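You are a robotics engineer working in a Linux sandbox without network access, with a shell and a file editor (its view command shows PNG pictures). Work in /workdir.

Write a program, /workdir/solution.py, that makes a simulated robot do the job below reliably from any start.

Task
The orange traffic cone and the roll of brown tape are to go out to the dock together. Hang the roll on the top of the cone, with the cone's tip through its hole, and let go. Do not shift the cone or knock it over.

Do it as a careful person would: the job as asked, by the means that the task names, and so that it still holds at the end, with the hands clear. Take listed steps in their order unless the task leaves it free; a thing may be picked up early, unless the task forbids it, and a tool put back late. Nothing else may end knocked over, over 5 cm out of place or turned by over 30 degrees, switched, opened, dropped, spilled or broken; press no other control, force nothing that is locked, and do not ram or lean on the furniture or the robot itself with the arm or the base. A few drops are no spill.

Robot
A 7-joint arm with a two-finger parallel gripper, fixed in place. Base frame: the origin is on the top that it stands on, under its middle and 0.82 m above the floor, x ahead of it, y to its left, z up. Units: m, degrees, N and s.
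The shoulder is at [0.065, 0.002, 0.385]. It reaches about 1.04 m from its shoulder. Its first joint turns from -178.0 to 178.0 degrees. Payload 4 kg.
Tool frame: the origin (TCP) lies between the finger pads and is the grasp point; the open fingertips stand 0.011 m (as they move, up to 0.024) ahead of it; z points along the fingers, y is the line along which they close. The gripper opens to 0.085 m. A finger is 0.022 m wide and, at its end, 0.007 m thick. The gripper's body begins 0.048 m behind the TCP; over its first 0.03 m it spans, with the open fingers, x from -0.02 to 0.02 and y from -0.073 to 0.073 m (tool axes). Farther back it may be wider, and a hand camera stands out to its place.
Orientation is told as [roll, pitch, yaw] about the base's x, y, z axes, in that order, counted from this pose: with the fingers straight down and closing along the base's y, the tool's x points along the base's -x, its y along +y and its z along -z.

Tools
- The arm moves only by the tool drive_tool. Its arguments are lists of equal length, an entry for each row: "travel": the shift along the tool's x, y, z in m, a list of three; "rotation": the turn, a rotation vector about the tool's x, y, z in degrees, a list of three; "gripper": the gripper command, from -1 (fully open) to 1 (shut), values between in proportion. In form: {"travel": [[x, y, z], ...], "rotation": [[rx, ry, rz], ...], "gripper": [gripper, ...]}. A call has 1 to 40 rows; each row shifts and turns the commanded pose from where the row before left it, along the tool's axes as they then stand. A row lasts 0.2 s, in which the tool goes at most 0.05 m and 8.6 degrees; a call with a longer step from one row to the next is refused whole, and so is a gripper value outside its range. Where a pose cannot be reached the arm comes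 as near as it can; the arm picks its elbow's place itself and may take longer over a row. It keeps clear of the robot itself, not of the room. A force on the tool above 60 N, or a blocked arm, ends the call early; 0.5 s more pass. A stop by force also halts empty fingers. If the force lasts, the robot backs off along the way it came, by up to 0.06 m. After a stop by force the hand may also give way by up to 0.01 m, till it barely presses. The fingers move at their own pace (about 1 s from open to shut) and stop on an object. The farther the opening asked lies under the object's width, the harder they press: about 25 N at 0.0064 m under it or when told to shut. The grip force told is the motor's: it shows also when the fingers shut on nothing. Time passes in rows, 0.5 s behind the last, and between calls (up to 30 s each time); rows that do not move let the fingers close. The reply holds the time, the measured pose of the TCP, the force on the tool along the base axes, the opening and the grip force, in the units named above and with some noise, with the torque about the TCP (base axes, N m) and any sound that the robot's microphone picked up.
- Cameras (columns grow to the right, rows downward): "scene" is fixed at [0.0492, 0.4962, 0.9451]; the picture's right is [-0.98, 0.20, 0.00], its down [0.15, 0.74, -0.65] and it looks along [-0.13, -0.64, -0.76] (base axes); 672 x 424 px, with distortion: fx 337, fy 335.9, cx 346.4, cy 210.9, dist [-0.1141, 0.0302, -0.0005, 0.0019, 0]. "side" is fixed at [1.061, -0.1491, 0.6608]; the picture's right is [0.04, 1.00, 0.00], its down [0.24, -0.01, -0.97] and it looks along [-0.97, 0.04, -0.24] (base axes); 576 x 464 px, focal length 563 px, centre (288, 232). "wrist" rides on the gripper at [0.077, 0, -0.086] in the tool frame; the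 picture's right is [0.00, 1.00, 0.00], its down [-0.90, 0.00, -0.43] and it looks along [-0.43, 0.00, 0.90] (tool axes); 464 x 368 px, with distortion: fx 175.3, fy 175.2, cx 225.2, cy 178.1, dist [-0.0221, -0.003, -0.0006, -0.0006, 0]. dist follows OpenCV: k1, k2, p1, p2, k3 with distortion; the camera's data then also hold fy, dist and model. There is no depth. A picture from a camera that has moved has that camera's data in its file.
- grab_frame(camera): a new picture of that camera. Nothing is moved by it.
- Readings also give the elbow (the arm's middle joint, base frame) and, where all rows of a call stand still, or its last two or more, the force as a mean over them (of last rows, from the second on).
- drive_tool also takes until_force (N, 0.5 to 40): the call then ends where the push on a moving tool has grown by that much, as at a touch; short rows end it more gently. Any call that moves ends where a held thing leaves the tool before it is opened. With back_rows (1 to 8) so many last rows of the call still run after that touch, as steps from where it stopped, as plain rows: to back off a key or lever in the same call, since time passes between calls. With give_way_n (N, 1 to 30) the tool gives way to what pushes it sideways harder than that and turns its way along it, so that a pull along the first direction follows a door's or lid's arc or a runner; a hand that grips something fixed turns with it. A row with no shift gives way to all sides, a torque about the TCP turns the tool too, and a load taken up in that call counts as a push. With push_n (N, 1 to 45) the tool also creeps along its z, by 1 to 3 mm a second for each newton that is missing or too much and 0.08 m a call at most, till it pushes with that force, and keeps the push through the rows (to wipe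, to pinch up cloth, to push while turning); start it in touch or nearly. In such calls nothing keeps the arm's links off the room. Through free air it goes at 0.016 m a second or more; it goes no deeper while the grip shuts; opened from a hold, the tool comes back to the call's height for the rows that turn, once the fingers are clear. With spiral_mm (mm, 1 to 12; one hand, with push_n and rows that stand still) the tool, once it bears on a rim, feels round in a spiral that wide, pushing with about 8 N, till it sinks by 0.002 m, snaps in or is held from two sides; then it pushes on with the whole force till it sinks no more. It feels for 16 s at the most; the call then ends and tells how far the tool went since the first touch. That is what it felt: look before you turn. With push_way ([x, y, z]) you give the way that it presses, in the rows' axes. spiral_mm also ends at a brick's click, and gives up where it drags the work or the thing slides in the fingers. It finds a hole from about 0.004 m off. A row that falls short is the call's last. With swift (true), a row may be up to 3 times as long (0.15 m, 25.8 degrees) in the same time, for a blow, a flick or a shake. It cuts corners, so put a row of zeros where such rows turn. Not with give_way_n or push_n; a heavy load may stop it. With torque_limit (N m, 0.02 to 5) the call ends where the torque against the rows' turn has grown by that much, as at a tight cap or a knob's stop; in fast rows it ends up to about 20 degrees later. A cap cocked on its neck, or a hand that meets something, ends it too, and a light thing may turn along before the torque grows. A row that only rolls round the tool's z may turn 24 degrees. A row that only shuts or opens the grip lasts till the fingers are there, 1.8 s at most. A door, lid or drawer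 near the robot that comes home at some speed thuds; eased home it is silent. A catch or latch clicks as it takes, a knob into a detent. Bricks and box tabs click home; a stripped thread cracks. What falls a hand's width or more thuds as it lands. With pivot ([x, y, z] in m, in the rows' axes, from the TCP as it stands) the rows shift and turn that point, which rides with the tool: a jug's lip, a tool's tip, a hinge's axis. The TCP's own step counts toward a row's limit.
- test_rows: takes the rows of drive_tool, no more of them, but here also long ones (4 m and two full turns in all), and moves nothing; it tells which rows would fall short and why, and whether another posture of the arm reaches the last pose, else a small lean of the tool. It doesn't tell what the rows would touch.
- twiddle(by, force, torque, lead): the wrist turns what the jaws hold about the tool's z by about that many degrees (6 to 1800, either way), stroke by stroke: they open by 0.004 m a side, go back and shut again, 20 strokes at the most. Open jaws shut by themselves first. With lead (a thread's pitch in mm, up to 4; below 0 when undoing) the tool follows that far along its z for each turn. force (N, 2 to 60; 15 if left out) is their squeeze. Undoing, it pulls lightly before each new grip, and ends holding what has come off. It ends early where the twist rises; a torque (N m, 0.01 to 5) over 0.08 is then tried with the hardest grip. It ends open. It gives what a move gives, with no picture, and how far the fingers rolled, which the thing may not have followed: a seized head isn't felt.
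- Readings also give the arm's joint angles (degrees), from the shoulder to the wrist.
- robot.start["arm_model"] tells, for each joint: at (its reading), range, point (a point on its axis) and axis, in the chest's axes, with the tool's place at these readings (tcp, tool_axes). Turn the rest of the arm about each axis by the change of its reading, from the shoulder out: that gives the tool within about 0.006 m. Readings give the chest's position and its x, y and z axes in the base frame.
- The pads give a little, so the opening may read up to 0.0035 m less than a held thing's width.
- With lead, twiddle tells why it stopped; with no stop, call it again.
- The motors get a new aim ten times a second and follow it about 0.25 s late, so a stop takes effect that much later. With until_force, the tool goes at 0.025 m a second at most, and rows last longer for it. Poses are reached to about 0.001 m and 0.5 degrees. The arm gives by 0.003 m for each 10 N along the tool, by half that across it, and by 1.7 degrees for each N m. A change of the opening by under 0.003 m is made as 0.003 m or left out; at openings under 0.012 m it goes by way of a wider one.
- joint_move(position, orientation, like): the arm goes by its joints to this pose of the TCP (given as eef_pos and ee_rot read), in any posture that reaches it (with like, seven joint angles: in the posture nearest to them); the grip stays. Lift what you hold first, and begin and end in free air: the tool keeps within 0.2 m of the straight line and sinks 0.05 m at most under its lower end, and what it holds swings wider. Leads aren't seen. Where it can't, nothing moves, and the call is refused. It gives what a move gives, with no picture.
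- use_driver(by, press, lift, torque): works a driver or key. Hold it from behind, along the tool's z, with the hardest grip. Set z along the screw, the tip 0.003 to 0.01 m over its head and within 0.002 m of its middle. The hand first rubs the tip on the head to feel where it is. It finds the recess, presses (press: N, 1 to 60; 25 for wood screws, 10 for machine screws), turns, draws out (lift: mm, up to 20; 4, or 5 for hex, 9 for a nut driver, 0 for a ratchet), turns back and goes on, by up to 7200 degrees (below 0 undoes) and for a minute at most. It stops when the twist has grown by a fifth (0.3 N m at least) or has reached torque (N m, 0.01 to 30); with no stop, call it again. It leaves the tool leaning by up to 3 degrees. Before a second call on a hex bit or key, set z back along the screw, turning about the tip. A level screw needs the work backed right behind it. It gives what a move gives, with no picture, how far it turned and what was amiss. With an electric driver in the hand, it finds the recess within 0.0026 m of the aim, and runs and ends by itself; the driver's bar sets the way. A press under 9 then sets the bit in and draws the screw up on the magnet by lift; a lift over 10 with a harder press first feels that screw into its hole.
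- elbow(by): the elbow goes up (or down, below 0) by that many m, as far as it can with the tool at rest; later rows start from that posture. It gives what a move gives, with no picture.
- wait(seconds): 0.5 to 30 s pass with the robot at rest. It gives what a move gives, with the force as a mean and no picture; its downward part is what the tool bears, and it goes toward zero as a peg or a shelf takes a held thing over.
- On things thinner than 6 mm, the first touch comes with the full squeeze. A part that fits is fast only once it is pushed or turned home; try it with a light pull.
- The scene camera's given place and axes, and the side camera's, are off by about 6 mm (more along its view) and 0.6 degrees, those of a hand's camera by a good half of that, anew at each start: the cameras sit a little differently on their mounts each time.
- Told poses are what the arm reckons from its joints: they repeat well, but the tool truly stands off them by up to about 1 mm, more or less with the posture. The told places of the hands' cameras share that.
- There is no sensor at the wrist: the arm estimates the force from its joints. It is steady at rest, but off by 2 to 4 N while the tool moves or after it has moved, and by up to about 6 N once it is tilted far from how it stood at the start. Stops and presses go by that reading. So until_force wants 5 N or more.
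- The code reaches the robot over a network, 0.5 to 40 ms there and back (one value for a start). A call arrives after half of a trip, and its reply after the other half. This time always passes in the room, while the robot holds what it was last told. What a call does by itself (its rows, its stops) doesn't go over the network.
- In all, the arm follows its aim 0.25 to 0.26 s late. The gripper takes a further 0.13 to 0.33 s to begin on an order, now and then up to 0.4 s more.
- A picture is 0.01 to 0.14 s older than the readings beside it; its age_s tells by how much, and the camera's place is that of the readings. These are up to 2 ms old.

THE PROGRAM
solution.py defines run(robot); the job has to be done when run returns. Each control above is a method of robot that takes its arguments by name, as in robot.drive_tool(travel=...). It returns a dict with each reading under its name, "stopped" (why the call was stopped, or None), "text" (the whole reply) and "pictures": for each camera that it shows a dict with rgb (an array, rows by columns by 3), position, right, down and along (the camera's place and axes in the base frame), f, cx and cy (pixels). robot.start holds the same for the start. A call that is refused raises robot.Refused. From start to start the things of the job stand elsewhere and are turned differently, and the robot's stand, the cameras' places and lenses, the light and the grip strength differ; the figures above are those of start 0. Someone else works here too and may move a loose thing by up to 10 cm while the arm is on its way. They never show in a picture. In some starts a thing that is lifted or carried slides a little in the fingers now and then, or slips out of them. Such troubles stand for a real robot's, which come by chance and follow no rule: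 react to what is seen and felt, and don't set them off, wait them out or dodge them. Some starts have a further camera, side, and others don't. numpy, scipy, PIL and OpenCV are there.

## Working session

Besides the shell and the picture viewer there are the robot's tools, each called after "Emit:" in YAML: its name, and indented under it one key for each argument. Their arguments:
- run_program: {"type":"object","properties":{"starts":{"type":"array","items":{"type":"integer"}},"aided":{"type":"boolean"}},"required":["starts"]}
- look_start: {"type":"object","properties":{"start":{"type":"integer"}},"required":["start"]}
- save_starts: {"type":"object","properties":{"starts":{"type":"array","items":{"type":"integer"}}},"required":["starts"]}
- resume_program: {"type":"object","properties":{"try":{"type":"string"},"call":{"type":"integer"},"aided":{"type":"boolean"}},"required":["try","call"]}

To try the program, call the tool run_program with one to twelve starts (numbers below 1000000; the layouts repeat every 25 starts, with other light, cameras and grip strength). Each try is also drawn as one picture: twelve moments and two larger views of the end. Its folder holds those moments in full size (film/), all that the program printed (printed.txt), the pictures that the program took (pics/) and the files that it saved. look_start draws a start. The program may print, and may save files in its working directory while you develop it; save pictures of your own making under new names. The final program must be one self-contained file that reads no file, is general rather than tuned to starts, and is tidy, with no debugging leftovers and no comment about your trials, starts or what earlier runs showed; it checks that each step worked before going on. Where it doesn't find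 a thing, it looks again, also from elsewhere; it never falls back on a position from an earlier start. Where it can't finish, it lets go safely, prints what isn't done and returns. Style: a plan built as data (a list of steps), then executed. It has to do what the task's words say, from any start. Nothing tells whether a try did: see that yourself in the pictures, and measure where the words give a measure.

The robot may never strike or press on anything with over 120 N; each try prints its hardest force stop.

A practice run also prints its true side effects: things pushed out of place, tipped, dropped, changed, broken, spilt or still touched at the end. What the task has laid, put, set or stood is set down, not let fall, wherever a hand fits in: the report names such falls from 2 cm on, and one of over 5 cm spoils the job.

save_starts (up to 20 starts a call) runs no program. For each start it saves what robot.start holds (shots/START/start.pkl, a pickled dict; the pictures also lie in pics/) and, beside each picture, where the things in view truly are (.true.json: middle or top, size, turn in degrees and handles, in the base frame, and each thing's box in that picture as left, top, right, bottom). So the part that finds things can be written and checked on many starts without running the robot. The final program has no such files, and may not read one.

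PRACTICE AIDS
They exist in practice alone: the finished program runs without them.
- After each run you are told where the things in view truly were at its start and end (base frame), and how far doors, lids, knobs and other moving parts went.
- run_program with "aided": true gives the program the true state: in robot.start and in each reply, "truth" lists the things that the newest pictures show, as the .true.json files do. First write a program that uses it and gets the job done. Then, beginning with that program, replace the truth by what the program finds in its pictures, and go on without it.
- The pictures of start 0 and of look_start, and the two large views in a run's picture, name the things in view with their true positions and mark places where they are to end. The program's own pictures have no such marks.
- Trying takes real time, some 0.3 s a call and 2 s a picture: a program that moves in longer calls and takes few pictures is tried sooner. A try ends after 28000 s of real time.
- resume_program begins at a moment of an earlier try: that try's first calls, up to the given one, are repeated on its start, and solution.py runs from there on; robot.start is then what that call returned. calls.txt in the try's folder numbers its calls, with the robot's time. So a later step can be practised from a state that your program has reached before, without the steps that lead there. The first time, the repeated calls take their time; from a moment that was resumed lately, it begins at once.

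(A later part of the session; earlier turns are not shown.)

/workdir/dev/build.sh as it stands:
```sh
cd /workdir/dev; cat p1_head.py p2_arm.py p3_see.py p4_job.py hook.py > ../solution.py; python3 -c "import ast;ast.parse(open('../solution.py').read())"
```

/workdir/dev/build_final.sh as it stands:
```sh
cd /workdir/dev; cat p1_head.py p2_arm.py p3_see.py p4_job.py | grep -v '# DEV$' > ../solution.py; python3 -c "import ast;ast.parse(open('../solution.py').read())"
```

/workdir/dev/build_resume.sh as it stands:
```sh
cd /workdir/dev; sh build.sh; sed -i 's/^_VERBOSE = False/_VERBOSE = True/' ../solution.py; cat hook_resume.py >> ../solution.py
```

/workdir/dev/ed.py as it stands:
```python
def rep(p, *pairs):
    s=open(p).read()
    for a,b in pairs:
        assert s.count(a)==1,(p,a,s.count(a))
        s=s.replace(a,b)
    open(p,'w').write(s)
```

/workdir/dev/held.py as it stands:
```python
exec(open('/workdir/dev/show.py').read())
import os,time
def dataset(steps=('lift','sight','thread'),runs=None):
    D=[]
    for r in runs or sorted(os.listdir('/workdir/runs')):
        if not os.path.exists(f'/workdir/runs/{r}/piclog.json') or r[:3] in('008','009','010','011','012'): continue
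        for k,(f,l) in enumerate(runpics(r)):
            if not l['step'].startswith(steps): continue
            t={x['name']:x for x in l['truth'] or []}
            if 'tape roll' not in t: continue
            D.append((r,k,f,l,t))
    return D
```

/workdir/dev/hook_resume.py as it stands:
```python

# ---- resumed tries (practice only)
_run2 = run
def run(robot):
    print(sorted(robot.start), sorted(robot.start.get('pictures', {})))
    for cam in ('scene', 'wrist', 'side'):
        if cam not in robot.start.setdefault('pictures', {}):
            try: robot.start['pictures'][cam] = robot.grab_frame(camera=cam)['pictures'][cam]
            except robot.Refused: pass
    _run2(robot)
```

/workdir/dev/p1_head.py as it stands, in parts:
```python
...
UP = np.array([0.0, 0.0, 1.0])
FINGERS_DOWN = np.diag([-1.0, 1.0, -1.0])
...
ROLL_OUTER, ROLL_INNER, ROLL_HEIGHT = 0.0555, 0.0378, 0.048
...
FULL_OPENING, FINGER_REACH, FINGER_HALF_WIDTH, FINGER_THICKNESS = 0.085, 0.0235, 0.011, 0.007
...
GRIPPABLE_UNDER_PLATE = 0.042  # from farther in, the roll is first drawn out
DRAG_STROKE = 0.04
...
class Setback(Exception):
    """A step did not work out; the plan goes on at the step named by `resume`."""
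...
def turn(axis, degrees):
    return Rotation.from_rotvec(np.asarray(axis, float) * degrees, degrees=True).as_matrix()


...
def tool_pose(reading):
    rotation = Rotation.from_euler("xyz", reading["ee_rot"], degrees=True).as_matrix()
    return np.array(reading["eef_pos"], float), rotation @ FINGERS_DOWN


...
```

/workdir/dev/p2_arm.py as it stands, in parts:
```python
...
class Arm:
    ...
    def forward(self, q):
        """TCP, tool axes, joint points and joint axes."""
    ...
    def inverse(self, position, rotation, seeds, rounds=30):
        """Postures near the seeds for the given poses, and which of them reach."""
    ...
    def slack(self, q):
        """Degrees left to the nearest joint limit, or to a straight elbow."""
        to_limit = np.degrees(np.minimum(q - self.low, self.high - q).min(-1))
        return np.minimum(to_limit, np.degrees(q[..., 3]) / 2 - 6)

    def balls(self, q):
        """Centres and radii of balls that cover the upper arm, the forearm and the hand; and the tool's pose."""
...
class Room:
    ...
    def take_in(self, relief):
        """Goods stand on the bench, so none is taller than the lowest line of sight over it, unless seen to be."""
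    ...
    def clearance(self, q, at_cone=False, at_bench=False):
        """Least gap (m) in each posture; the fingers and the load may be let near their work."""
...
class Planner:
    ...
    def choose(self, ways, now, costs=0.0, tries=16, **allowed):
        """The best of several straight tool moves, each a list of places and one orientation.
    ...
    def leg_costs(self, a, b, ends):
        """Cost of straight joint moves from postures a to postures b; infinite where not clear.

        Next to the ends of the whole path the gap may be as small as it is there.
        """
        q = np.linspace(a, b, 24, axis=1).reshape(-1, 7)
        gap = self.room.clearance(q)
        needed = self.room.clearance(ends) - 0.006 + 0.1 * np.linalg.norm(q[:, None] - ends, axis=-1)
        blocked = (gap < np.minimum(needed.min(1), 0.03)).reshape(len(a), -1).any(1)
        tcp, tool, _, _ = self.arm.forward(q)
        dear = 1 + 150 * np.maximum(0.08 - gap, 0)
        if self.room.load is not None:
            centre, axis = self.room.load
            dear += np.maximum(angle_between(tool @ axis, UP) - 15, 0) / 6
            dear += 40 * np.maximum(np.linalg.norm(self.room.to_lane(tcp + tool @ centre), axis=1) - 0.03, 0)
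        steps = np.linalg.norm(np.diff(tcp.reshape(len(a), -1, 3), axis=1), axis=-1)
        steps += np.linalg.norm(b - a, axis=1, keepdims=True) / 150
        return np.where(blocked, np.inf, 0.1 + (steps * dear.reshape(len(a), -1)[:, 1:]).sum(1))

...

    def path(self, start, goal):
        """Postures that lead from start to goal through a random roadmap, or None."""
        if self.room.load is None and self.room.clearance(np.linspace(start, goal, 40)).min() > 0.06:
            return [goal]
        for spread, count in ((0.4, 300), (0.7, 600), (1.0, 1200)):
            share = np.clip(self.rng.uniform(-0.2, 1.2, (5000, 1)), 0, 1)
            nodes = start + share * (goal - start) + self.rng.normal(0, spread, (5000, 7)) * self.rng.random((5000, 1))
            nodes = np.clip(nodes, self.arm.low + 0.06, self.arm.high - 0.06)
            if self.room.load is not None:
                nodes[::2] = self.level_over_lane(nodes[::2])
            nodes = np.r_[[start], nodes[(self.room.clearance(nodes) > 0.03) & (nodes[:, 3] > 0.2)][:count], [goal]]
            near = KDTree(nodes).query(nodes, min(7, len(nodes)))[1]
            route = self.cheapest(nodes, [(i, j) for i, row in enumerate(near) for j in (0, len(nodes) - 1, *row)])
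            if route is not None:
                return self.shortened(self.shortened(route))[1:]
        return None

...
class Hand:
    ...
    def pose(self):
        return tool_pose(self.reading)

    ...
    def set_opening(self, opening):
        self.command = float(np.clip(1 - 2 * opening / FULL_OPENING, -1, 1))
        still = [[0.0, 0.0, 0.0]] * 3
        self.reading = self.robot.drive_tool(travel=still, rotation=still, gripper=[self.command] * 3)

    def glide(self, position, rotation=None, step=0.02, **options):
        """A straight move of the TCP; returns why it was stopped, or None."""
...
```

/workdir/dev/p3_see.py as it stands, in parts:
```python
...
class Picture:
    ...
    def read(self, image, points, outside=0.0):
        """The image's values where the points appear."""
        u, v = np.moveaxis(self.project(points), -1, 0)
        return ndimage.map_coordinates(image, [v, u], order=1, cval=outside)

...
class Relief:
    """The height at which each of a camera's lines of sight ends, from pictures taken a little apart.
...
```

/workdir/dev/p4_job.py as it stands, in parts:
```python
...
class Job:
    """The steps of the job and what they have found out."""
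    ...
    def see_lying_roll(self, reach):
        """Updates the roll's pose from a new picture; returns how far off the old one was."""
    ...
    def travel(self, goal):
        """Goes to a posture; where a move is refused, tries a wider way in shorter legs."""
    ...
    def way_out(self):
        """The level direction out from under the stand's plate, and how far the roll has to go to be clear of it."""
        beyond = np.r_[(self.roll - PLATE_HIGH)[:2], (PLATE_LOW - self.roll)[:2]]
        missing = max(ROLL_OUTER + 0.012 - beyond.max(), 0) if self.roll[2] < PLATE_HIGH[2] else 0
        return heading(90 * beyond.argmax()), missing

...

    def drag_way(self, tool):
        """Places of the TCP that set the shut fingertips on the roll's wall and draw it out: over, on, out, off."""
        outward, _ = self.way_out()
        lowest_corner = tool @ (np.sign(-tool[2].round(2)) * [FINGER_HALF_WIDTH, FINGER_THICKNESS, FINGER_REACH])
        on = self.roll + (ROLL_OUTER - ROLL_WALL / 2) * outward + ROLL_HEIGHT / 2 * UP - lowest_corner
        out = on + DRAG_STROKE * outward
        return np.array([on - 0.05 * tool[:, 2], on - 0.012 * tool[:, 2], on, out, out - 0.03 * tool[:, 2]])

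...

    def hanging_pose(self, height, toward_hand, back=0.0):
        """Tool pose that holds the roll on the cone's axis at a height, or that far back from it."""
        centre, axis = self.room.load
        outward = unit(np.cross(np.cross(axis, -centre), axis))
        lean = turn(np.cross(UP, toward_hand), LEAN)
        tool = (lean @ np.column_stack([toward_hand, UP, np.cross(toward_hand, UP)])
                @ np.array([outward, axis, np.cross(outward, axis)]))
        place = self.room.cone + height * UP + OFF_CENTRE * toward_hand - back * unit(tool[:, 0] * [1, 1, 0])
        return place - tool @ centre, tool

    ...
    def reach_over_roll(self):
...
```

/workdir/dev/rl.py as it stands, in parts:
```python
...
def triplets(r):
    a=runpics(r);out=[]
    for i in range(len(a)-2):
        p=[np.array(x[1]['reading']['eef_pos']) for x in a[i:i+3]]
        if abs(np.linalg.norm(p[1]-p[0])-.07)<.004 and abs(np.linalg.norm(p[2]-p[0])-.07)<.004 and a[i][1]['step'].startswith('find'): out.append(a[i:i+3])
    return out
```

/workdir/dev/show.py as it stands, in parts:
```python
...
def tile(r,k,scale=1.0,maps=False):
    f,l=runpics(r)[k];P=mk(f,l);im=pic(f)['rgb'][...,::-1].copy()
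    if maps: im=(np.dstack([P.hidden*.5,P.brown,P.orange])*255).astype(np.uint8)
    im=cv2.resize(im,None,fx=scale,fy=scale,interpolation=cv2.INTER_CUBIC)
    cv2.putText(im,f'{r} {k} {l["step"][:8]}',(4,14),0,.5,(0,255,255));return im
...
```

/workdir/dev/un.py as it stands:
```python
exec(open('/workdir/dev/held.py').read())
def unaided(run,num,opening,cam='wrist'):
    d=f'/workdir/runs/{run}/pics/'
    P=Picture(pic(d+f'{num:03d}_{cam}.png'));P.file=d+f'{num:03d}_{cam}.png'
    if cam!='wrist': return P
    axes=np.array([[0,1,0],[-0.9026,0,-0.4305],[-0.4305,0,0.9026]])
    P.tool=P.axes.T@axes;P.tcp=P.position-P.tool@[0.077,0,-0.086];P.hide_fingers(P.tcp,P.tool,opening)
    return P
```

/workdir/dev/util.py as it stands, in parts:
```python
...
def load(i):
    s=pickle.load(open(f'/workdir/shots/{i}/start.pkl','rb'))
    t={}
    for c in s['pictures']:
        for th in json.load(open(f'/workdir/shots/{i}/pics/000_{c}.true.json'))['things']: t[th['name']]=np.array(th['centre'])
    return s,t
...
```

```bash
cd /workdir/dev; cat > t23.py <<'EOF'
exec(open('/workdir/dev/un.py').read())
s,_=load(0)
class Rb: start=s
Job.note=lambda *a,**k:None
job=Job(Rb);room=job.room;room.cone=np.array([0.131,-0.396,0]);arm=job.arm;pl=job.planner
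L=[l for l in json.load(open('/workdir/runs/030_start100/piclog.json')) if l['cam']=='wrist'];F=sorted(glob.glob('/workdir/runs/030_start100/pics/*wrist.png'))[-len(L):];A=list(zip(F,L))
for i in range(len(A)-2):
    p=[np.array(x[1]['reading']['eef_pos']) for x in A[i:i+3]]
    if abs(np.linalg.norm(p[1]-p[0])-.07)<.004 and abs(np.linalg.norm(p[2]-p[0])-.07)<.004: room.take_in(Relief([mk(*x) for x in A[i:i+3]]))
l=[l for l in L if l['step'].startswith('lift')][0];q=np.radians(l['reading']['joint angles']);tcp,tool=tool_pose(l['reading']);c=np.array([0.0163,0.2843,0.1253])
room.load=tool.T@(c-tcp),tool.T@UP;room.lane=c,room.cone
print(room.clearance(q))
for g in ([15.45,-29.5,58.01,83.98,37.3,93.1,-44.67],[20.7,-34.37,61.7,79.95,36.6,93.97,-23.8]):
    out=[];t=time.time()
    for k in range(6):
        r=pl.path(q,np.radians(g))
        out.append(None if r is None else round(float(pl.leg_costs(np.r_[[q],r[:-1]],r,np.array([q,r[-1]])).sum()),1))
    print(out,(time.time()-t)/6)
EOF
python3 t23.py; python3 - <<'EOF'
from ed import rep
rep('p2_arm.py',('''    def path(self, start, goal):
''','''    def exits(self, q, count=60):
        """Postures that hold the tool as in the given one, but higher up and a little aside."""
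        tcp, tool, _, _ = self.arm.forward(q)
        shifts = self.rng.uniform([-0.3, -0.3, 0.2], [0.3, 0.3, 0.4], (count, 3)) * self.rng.random((count, 1))
        return self.arm.inverse(tcp + shifts, tool, np.tile(q, (count, 1)), rounds=8)[0]

    def path(self, start, goal):
'''),
("            nodes = np.r_[[start], nodes[(self","            nodes = np.r_[self.exits(start), self.exits(goal), nodes]\n            nodes = np.r_[[start], nodes[(self"),
("((0.4, 300), (0.7, 600), (1.0, 1200))","((0.4, 380), (0.7, 700), (1.0, 1200))"))
EOF
python3 t23.py
```

```text
[0.008]
[None, None, None, None, None, None] 4.76170547803243
[None, None, None, None, None, None] 5.100624839464824
[0.008]
[None, None, None, None, None, None] 5.548673590024312
[None, None, None, None, None, None] 5.5286474625269575
```

```bash
cd /workdir/dev; sed '/^for g in/,$d' t23.py > t24.py; cat >> t24.py <<'EOF'
for sh in ([0,0,0],[0,0,.05],[0,0,.1],[0,0,.2],[0,0,.3],[.03,0,0],[.06,0,0],[.1,0,0],[.1,0,.1],[.2,0,0]):
    qq,ok=arm.inverse(tcp+sh,tool,q,rounds=20);cen,rad,t,R=arm.balls(qq);cen=np.r_[cen[0],t+R[0]@room.load[0]];rad=np.r_[rad,.0605]
    print(sh,ok,'%.2f'%np.linalg.norm(qq-q),*['%s %.3f/%d'%(n,(g(cen)-rad)[k:].min(),k+(g(cen)-rad)[k:].argmin()) for n,g,k in (('stand',room.gap_to_stand,0),('col',room.gap_to_column,11),('goods',room.gap_to_goods,6))],arm.slack(qq))
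EOF
python3 t24.py
```

```text
[0.008]
[0, 0, 0] [ True] 0.00 stand 0.010/27 col 0.162/27 goods 0.008/19 [13.618]
[0, 0, 0.05] [ True] 0.36 stand 0.038/27 col 0.162/27 goods 0.012/17 [16.207]
[0, 0, 0.1] [ True] 0.67 stand 0.046/27 col 0.162/27 goods 0.015/17 [19.999]
[0, 0, 0.2] [ True] 1.18 stand 0.046/27 col 0.162/27 goods 0.025/25 [30.656]
[0, 0, 0.3] [ True] 1.58 stand 0.046/27 col 0.165/27 goods 0.057/27 [39.957]
[0.03, 0, 0] [ True] 0.19 stand 0.010/27 col 0.159/27 goods 0.013/17 [15.267]
[0.06, 0, 0] [ True] 0.36 stand 0.010/27 col 0.159/27 goods 0.026/17 [17.376]
[0.1, 0, 0] [ True] 0.58 stand 0.010/27 col 0.164/27 goods 0.031/27 [20.836]
[0.1, 0, 0.1] [ True] 0.98 stand 0.079/27 col 0.164/27 goods 0.044/17 [26.625]
[0.2, 0, 0] [ True] 1.05 stand 0.057/27 col 0.199/27 goods 0.023/12 [32.268]
```

```bash
cd /workdir/dev; python3 - <<'EOF'
from ed import rep
rep('p2_arm.py',("- 0.006 + 0.1 * np.linalg.norm(q[:, None] - ends","- 0.006 + 0.035 * np.linalg.norm(q[:, None] - ends"))
s=open('p4_job.py').read()
a=s.index('    def drag_way');b=s.index('    def hanging_pose')
s=s[:a]+'''    def drag_way(self, tool, hooked):
        """Places of the TCP that draw the roll out, with the shut fingertips in its hole or else on its wall."""
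        outward, _ = self.way_out()
        lowest_corner = tool @ (np.sign(-tool[2].round(2)) * [FINGER_HALF_WIDTH, FINGER_THICKNESS, FINGER_REACH])
        radius, depth = (ROLL_INNER - 0.018, 0.012) if hooked else (ROLL_INNER + 0.006, 0.0)
        on = self.roll + radius * outward + (ROLL_HEIGHT / 2 - depth) * UP - lowest_corner
        out, back = on + DRAG_STROKE * outward, -tool[:, 2]
        return np.array([on + 0.06 * back, on + 0.012 * back, on, out, out + 0.03 * back])

    def drag_roll(self):
        """One stroke out from under the plate."""
        outward, _ = self.way_out()
        drags = [(turn(np.cross(UP, turn(UP, aside) @ outward), tilt) @ turn(UP, spin) @ FINGERS_DOWN, hooked)
                 for tilt in (25, 40, 55) for aside in range(-60, 61, 20) for spin in range(0, 360, 45)
                 for hooked in (True, False)]
        choice = self.planner.choose([(self.drag_way(*drag), drag[0]) for drag in drags], self.hand.joints,
                                     [3 * (not hooked) for _, hooked in drags], at_bench=True)
        if choice is None:
            raise Setback("no clear way to the roll is known", resume="find the roll")
        tool, hooked = drags[choice[0]]
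        self.note('grasp', hooked, tool[:, 2], tool[:, 0], self.planner.last, np.degrees(choice[1]))  # DEV
        self.hand.set_opening(0.0)
        self.travel(choice[1])
        if self.see_lying_roll(reach=0.12) > 0.015:
            raise Setback("the roll lies otherwise than planned for")
        _, over, on, out, off = self.drag_way(tool, hooked)
        if not self.hand.glide(over, tool, step=0.005, until_force=8):
            touched = self.hand.glide(on if hooked else on - 0.006 * UP, step=0.002, until_force=8)
            self.note('open', self.hand.reading['ft_force'], self.hand.pose[0] - on, peek=True)  # DEV
            press = dict(push_n=10, push_way=(-tool[2]).tolist()) if touched else dict(until_force=15)
            self.hand.glide(self.hand.pose[0] + out - on, step=0.002, **press)
            self.note('open', self.hand.reading['ft_force'], self.hand.pose[0] - on, peek=True)  # DEV
        self.hand.glide(self.hand.pose[0] + off - out)
        self.see_lying_roll(reach=0.06)

'''+s[b:]
open('p4_job.py','w').write(s)
EOF
python3 t23.py; sh build_resume.sh
```

```text
[0.008]
[18.5, 18.9, 12.7, 18.0, 28.8, 22.4] 1.0031968752543132
[17.4, 52.6, 19.4, 17.4, 25.4, 44.5] 0.9658945004145304
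```

Emit:
resume_program:
  try: "025_start100"
  call: 47
  aided: true

```text
start 100: the program crashed; ended at 146 s after 37 calls; force stops 0; side effects: none; picture: runs/031_start100/film.png
truly, at the start (base frame, m): tape roll middle [0.036, 0.255, 0.024], turned 81.0 degrees; traffic cone middle [0.131, -0.396, 0.23], turned 1.0 degrees
truly, at the end (base frame, m): tape roll middle [0.024, 0.2, 0.024], turned 81.0 degrees; traffic cone middle [0.131, -0.396, 0.23], turned 1.0 degrees
406  0.   ] 0 [0 0] ERR [-12. -10.]
   11 cone [ 0.119 -0.406  0.   ] [ 0.107 -0.47   0.   ] [ 0.1324 -0.3946  0.    ] 75 [0.2403 0.1459] ERR [1.4 1.4]
   14 coarse roll 1.1849 [0.021 0.189 0.024] 
   24 survey 1.1466 [0.0291 0.1871 0.0761] [0. 0. 1.] true [0.024 0.2   0.024] 0
   24 survey 1.5878 [0.0197 0.1896 0.0605] [-0.9193  0.092   0.3827] true [0.024 0.2   0.024] 0
free the roll: no clear way to the roll is known
   27 coarse roll 1.4003 [0.021 0.196 0.024] 
   35 survey 1.4973 [0.0161 0.1947 0.024 ] [0. 0. 1.] true [0.024 0.2   0.024] 0
Traceback (most recent call last):
  File "solution.py", line 1381, in run
    _run2(robot)
    ~~~~~^^^^^^^
  File "solution.py", line 1370, in run
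    def run(robot): _run(_Spy(robot))
                    ~~~~^^^^^^^^^^^^^
  File "solution.py", line 1293, in run
    step.action(job)
    ~~~~~~~~~~~^^^^^
  File "solution.py", line 1365, in g
    _Spy.step = name; _Spy.job = job; return f(job)
                                             ~^^^^^
  File "solution.py", line 1110, in free_roll
    self.drag_roll()
    ~~~~~~~~~~~~~~^^
  File "solution.py", line 1022, in drag_roll
    self.note('grasp', hooked, tool[:, 2], tool[:, 0], self.planner.last, np.degrees(choice[1]))  # DEV
    ~~~~~~~~~^^^^^^^^^^^^^^^^^^^^^^^^^^^^^^^^^^^^^^^^^^^^^^^^^^^^^^^^^^^^^^^^^^^^^^^^^^^^^^^^^^^
  File "solution.py", line 1348, in _note
    out = [np.round(x, 4) if not isinstance(x, (str, type(None))) else x for x in a] if tag != 'roll' else []
           ~~~~~~~~^^^^^^
numpy._core._exceptions._UFuncOutputCastingError: Cannot cast ufunc 'multiply' output from dtype('float64') to dtype('bool') with casting rule 'same_kind'
```

```bash
cd /workdir/dev; sed -i "s/self.note('grasp', hooked, tool/self.note('grasp', int(hooked), tool/" p4_job.py; sh build_resume.sh
```

```text
(no output)
```

Emit:
resume_program:
  try: "025_start100"
  call: 47
  aided: true

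```text
start 100: the program ran to its end; ended at 314 s after 139 calls; force stops 0; side effects: none; picture: runs/032_start100/film.png
truly, at the start (base frame, m): tape roll middle [0.036, 0.255, 0.024], turned 81.0 degrees; traffic cone middle [0.131, -0.396, 0.23], turned 1.0 degrees
truly, at the end (base frame, m): tape roll middle [0.13, -0.398, 0.429], turned 124.0 degrees; traffic cone middle [0.131, -0.396, 0.23], turned 1.0 degrees
608 16.9636  0.5102] [ 3.4625 -8.973  66.1815 79.9032  9.699  89.6097 21.0561] 
   OFF 88 [ 24.  22. -59. 106.  36.  62.  99.] [27.2, 33.5, -60.7, 111.2, 40.9, 60.7, 107.1] from [37.2, 46.2, -59.1, 115.2, 48.4, 63.6, 111.9]
   ! 88 joint_move 247.8 [0.2253, 0.3352, 0.2601] 0.0 heard: thud / stopped: the held thing left the tool; the commanded pose is now the measured one
carry the roll to the cone: the roll slipped out of the fingers
   92 coarse roll 1.0534 [0.224 0.364 0.024] 
   98 survey 1.5371 [0.2239 0.3553 0.024 ] [0. 0. 1.] true [0.223 0.363 0.024] 0
   98 grasp [-0.4476  0.8942  0.    ] 1 12 [ 0.0781 43.542   0.4459] [ 34.9232  52.7273 -49.5403  99.0842  35.2589  55.8719 109.265 ] 
   102 roll share 0.97/1 w 0.048 [0.2239 0.3613 0.0249] tilt 0 ERR [ 0.9 -1.7  0.9] true tilt 0
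   104 roll share 0.99/1 w 0.048 [0.2241 0.3609 0.0237] tilt 0 ERR [ 1.1 -2.1 -0.3] true tilt 0
   106 roll share 0.98/1 w 0.048 [0.2233 0.3619 0.0245] tilt 0 ERR [ 0.3 -1.1  0.5] true tilt 0
   111 roll share 0.96/1 w 0.0224 [0.2225 0.3615 0.1264] tilt 1 ERR [ 0.5 -0.5  1.4] true tilt 0
   111 place [-0.866 -0.5    0.   ] [ 0.0613 15.7196  0.5117] [-124.6135   15.4718  -43.3568   63.1354   -0.2273   97.6405   25.3117] 
   120 roll share 0.91/1 w 0.022 [ 0.129  -0.3973  0.5475] tilt 8 ERR [1.  0.7 0.5] true tilt 8
   120 cone [ 0.132  -0.3945  0.    ] [ 0.132  -0.3945  0.    ] [ 0.1322 -0.3958  0.    ] 21 [-0.0001  0.0275] ERR [1.2 0.2]
   122 roll share 0.93/1 w 0.022 [ 0.0604 -0.2789  0.5511] tilt 6 ERR [1.4 1.1 0.1] true tilt 6
   122 cone [ 0.132  -0.3945  0.    ] [ 0.136  -0.3945  0.    ] [ 0.1328 -0.3947  0.    ] 92 [-0.3531  0.1559] ERR [1.8 1.3]
   124 lowered 0.502 [-0.0005  0.0008  0.0005] [-0.9  1.1 -0.2] None 
   125 roll share 0.91/1 w 0.022 [ 0.1291 -0.3956  0.5027] tilt 6 ERR [ 1.1  0.4 -0.3] true tilt 6
   125 cone [ 0.1317 -0.3957  0.    ] 31 [-0.0212  0.0632] ERR [0.7 0.3]
   127 lowered 0.47 [-0.0007 -0.0004  0.0002] [-0.3  0.3  1. ] None 
   128 roll share 0.89/1 w 0.022 [ 0.1283 -0.3975  0.4699] tilt 6 ERR [ 1.3  0.5 -0.1] true tilt 6
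   128 cone [ 0.1317 -0.397   0.    ] 31 [-0.005   0.0047] ERR [ 0.7 -1. ]
   131 lowered 0.4453 [0.0011 0.0002 0.0007] [-2.9  1.2  2.4] None roll-cone [-3. -4.] z 0.446 tilt 6 cone [ 0.131 -0.396] 0
   133 open [-3.1 -0.2  5.5] 0.0264 roll-cone [-1. -2.] z 0.429 tilt 5 cone [ 0.131 -0.396] 0
   136 roll share 0.95/1 w 0.0264 [ 0.1313 -0.3967  0.4286] tilt 4 ERR [ 1.3  1.3 -0.4] true tilt 5
Done: the roll hangs on the cone.
```

```bash
cd /workdir/runs/032_start100; cat printed.txt | cut -c1-210 | sed -n 6,60p
```

```text
   24 survey 1.1991 [0.0263 0.19   0.0589] [0. 0. 1.] true [0.024 0.2   0.024] 0
   24 survey 1.5853 [0.0194 0.1897 0.0605] [-0.9193  0.092   0.3827] true [0.024 0.2   0.024] 0
free the roll: no clear way to the roll is known
   27 coarse roll 1.3986 [0.021 0.196 0.024] 
   35 survey 1.5321 [0.0173 0.2022 0.024 ] [0. 0. 1.] true [0.024 0.2   0.024] 0
   35 grasp 0 [-0.7094 -0.4096 -0.5736] [ 0.1846 -0.8934  0.4096] [ 0.0148 37.0489  8.1166] [  63.454    61.7868    5.9788  101.5537  -29.4647   72.141  -124.3189] 
   41 roll share 0.81/1 w 0.0 [0.0264 0.2006 0.0248] tilt 2 ERR [2.4 0.6 0.8] true tilt 0
   ! 43 drive_tool 170.5 [0.0419, 0.2473, 0.0699] 0.0 stopped in row 9: the force on the tool changed by as much as was asked; the commanded pose now lies on the row's line, as far along as the tool got
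   44 open [-1.2  1.9  2.3] [ 0.0029  0.001  -0.0011] roll-cone [-109.  595.] z 0.024 tilt 0 cone [ 0.131 -0.396] 0
   46 open [ 0.3 -0.1  3.7] [ 0.0044  0.0422 -0.0092] roll-cone [-107.  610.] z 0.024 tilt 0 cone [ 0.131 -0.396] 0
   48 roll share 0.96/1 w 0.0 [0.0271 0.2146 0.0259] tilt 2 ERR [3.1 0.6 1.9] true tilt 0
   48 grasp 0 [-0.7094 -0.4096 -0.5736] [ 0.1846 -0.8934  0.4096] [ 0.0253 40.1289  6.504 ] [  59.1961   62.4445   -0.2457   98.2422  -24.7772   72.1422 -129.9951] 
   51 roll share 0.99/1 w 0.0 [0.0274 0.2144 0.0256] tilt 2 ERR [3.4 0.4 1.6] true tilt 0
   ! 53 drive_tool 186.7 [0.043, 0.2613, 0.0703] 0.0 stopped in row 8: the force on the tool changed by as much as was asked; the commanded pose now lies on the row's line, as far along as the tool got
   54 open [-0.9  2.   3.1] [ 0.0032  0.0015 -0.0007] roll-cone [-107.  610.] z 0.024 tilt 0 cone [ 0.131 -0.396] 0
   56 open [-1.5  0.9 -0.1] [ 0.0022  0.0423 -0.0078] roll-cone [-110.  623.] z 0.024 tilt 0 cone [ 0.131 -0.396] 0
   58 roll share 0.92/1 w 0.0 [0.023  0.2274 0.026 ] tilt 1 ERR [2.  0.4 2. ] true tilt 0
   58 grasp 1 [-0.7094 -0.4096 -0.5736] [ 0.1846 -0.8934  0.4096] [ 0.0152 38.293   4.5396] [  68.0081   64.0817   13.6143  100.4238  -34.3559   75.0943 -118.5081] 
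   61 roll share 0.88/1 w 0.0 [0.0231 0.2275 0.0235] tilt 0 ERR [ 2.1  0.5 -0.5] true tilt 0
   64 open [0.1 1.3 0.6] [-0.0001 -0.     -0.0001] roll-cone [-110.  623.] z 0.024 tilt 0 cone [ 0.131 -0.396] 0
   66 open [-1.  -2.5  6.7] [-0.0004  0.0391  0.0026] roll-cone [-109.  656.] z 0.024 tilt 0 cone [ 0.131 -0.396] 0
   68 roll share 0.95/1 w 0.0 [0.0278 0.2645 0.0247] tilt 1 ERR [2.8 1.5 0.7] true tilt 0
   68 grasp [ 0.9982 -0.0594 -0.    ] -1 12 [ 0.008  17.1775  6.3669] [ 43.6709  52.699  -66.8212 126.319   54.3377  57.6218 119.8529] 
   76 roll share 0.95/1 w 0.048 [0.0318 0.2667 0.0259] tilt 1 ERR [ 1.8 -0.3  1.9] true tilt 0
   78 roll share 0.94/1 w 0.048 [0.0317 0.2669 0.0236] tilt 1 ERR [ 1.7 -0.1 -0.4] true tilt 0
   80 roll share 0.89/1 w 0.048 [0.0313 0.2671 0.0242] tilt 1 ERR [1.3 0.1 0.2] true tilt 0
   86 roll share 0.91/1 w 0.0227 [0.0346 0.285  0.1239] tilt 1 ERR [ 1.6  0.  -0.1] true tilt 0
   86 place [0.6428 0.766  0.    ] [ 0.0608 16.9636  0.5102] [ 3.4625 -8.973  66.1815 79.9032  9.699  89.6097 21.0561] 
   OFF 88 [ 24.  22. -59. 106.  36.  62.  99.] [27.2, 33.5, -60.7, 111.2, 40.9, 60.7, 107.1] from [37.2, 46.2, -59.1, 115.2, 48.4, 63.6, 111.9]
   ! 88 joint_move 247.8 [0.2253, 0.3352, 0.2601] 0.0 heard: thud / stopped: the held thing left the tool; the commanded pose is now the measured one
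carry the roll to the cone: the roll slipped out of the fingers
   92 coarse roll 1.0534 [0.224 0.364 0.024] 
   98 survey 1.5371 [0.2239 0.3553 0.024 ] [0. 0. 1.] true [0.223 0.363 0.024] 0
   98 grasp [-0.4476  0.8942  0.    ] 1 12 [ 0.0781 43.542   0.4459] [ 34.9232  52.7273 -49.5403  99.0842  35.2589  55.8719 109.265 ] 
   102 roll share 0.97/1 w 0.048 [0.2239 0.3613 0.0249] tilt 0 ERR [ 0.9 -1.7  0.9] true tilt 0
   104 roll share 0.99/1 w 0.048 [0.2241 0.3609 0.0237] tilt 0 ERR [ 1.1 -2.1 -0.3] true tilt 0
   106 roll share 0.98/1 w 0.048 [0.2233 0.3619 0.0245] tilt 0 ERR [ 0.3 -1.1  0.5] true tilt 0
   111 roll share 0.96/1 w 0.0224 [0.2225 0.3615 0.1264] tilt 1 ERR [ 0.5 -0.5  1.4] true tilt 0
   111 place [-0.866 -0.5    0.   ] [ 0.0613 15.7196  0.5117] [-124.6135   15.4718  -43.3568   63.1354   -0.2273   97.6405   25.3117] 
   120 roll share 0.91/1 w 0.022 [ 0.129  -0.3973  0.5475] tilt 8 ERR [1.  0.7 0.5] true tilt 8
   120 cone [ 0.132  -0.3945  0.    ] [ 0.132  -0.3945  0.    ] [ 0.1322 -0.3958  0.    ] 21 [-0.0001  0.0275] ERR [1.2 0.2]
   122 roll share 0.93/1 w 0.022 [ 0.0604 -0.2789  0.5511] tilt 6 ERR [1.4 1.1 0.1] true tilt 6
   122 cone [ 0.132  -0.3945  0.    ] [ 0.136  -0.3945  0.    ] [ 0.1328 -0.3947  0.    ] 92 [-0.3531  0.1559] ERR [1.8 1.3]
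   124 lowered 0.502 [-0.0005  0.0008  0.0005] [-0.9  1.1 -0.2] None 
   125 roll share 0.91/1 w 0.022 [ 0.1291 -0.3956  0.5027] tilt 6 ERR [ 1.1  0.4 -0.3] true tilt 6
   125 cone [ 0.1317 -0.3957  0.    ] 31 [-0.0212  0.0632] ERR [0.7 0.3]
   127 lowered 0.47 [-0.0007 -0.0004  0.0002] [-0.3  0.3  1. ] None 
   128 roll share 0.89/1 w 0.022 [ 0.1283 -0.3975  0.4699] tilt 6 ERR [ 1.3  0.5 -0.1] true tilt 6
   128 cone [ 0.1317 -0.397   0.    ] 31 [-0.005   0.0047] ERR [ 0.7 -1. ]
   131 lowered 0.4453 [0.0011 0.0002 0.0007] [-2.9  1.2  2.4] None roll-cone [-3. -4.] z 0.446 tilt 6 cone [ 0.131 -0.396] 0
   133 open [-3.1 -0.2  5.5] 0.0264 roll-cone [-1. -2.] z 0.429 tilt 5 cone [ 0.131 -0.396] 0
   136 roll share 0.95/1 w 0.0264 [ 0.1313 -0.3967  0.4286] tilt 4 ERR [ 1.3  1.3 -0.4] true tilt 5
Done: the roll hangs on the cone.
```

```bash
cd /workdir/dev; cat > t25.py <<'EOF'
exec(open('/workdir/dev/un.py').read())
s,_=load(0)
class Rb: start=s
Job.note=lambda *a,**k:None
class Stop(Exception): pass
job=Job(Rb);room=job.room;room.cone=np.array([0.131,-0.396,0])
def stop(*a): raise Stop
job.hand.set_opening=stop
for tr in triplets(sys.argv[1])[:int(sys.argv[2])]: room.take_in(Relief([mk(*x) for x in tr]))
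for y in (0.16,0.18,0.21,0.24,0.255,0.28,0.31):
    row=[]
    for x in (-0.06,-0.02,0.036,0.08,0.13):
        job.roll=np.array([x,y,0.024]);job.roll_axis=UP
        drag=job.way_out()[1]>GRIPPABLE_UNDER_PLATE
        try: job.drag_roll() if drag else job.reach_over_roll()
        except Stop: row.append('%s %2d/%2d'%('drag' if drag else 'g%3d'%job.grasp[2],1e3*job.planner.last[0],job.planner.last[1]))
        except Setback: row.append('%s  ----'%('drag' if drag else 'grip'))
    print(y,' | '.join(row),flush=True)
EOF
(python3 t25.py 026_start100 2 > /tmp/a.txt &  python3 t25.py 024_start50 1 > /tmp/b.txt; wait); cat /tmp/a.txt; echo; cat /tmp/b.txt
```

```text
0.16 drag  ---- | drag  ---- | drag  ---- | drag  ---- | drag  5/ 4
0.18 drag  ---- | drag  ---- | drag  ---- | drag  ---- | drag  5/15
0.21 drag  ---- | drag  ---- | drag  5/30 | drag  5/21 | drag  6/20
0.24 drag  ---- | drag  ---- | drag 23/28 | drag 32/26 | drag 37/16
0.255 grip  ---- | g 30  9/ 4 | g 12 13/15 | g 12 24/17 | g 12 33/18
0.28 g 42  8/ 6 | g 20  6/18 | g 12 25/16 | g 12 39/21 | g 12 52/20
0.31 g 20  8/14 | g 12 16/14 | g 12 35/20 | g 12 44/15 | g 20 66/15

0.16 drag  ---- | drag  ---- | drag  ---- | drag  ---- | drag 19/15
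0.18 drag  ---- | drag  ---- | drag  ---- | drag  ---- | drag  5/15
0.21 drag  ---- | drag  ---- | drag 14/15 | drag  6/17 | drag  9/16
0.24 drag  ---- | drag  ---- | drag  9/18 | drag  ---- | drag  ----
0.255 grip  ---- | grip  ---- | g 12 17/15 | g 12 25/17 | g 12 26/17
0.28 g 42 12/16 | g 20  8/18 | g 12 25/16 | g 12 33/21 | g 12 37/14
0.31 g 12 12/24 | g 12 15/14 | g 12 35/20 | g 12 34/20 | g 12 43/20
```

```bash
cd /workdir/dev && ls && cat build_final.sh && wc -l p?_*.py && sh build_final.sh && cd .. && grep -n "DEV\|note(\|truth" solution.py; awk 'length>120' solution.py | wc -l; wc -l solution.py
```

```text
build.sh
build_drop.sh
build_final.sh
build_resume.sh
col.py
ed.py
geo.py
held.py
hook.py
hook_bite.py
hook_drop.py
hook_noside.py
hook_resume.py
hook_slant.py
kin.py
ld.py
old
p1_head.py
p2_arm.py
p3_see.py
p4_job.py
prof.py
rl.py
sheet.py
show.py
t1.py
t10.py
t11.py
t12.py
t13.py
t14.py
t15.py
t16.py
t17.py
t18.py
t19.py
t2.py
t20.py
t21.py
t22.py
t23.py
t24.py
t25.py
t3.py
t4.py
t5.py
t6.py
t7.py
t8.py
t9.py
t_coarse.py
t_plan.py
un.py
util.py
x1.py
x2.py
x3.py
x4.py
cd /workdir/dev; cat p1_head.py p2_arm.py p3_see.py p4_job.py | grep -v '# DEV$' > ../solution.py; python3 -c "import ast;ast.parse(open('../solution.py').read())"
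  143 p1_head.py
  312 p2_arm.py
  359 p3_see.py
  495 p4_job.py
 1309 total
0
1290 solution.py
```

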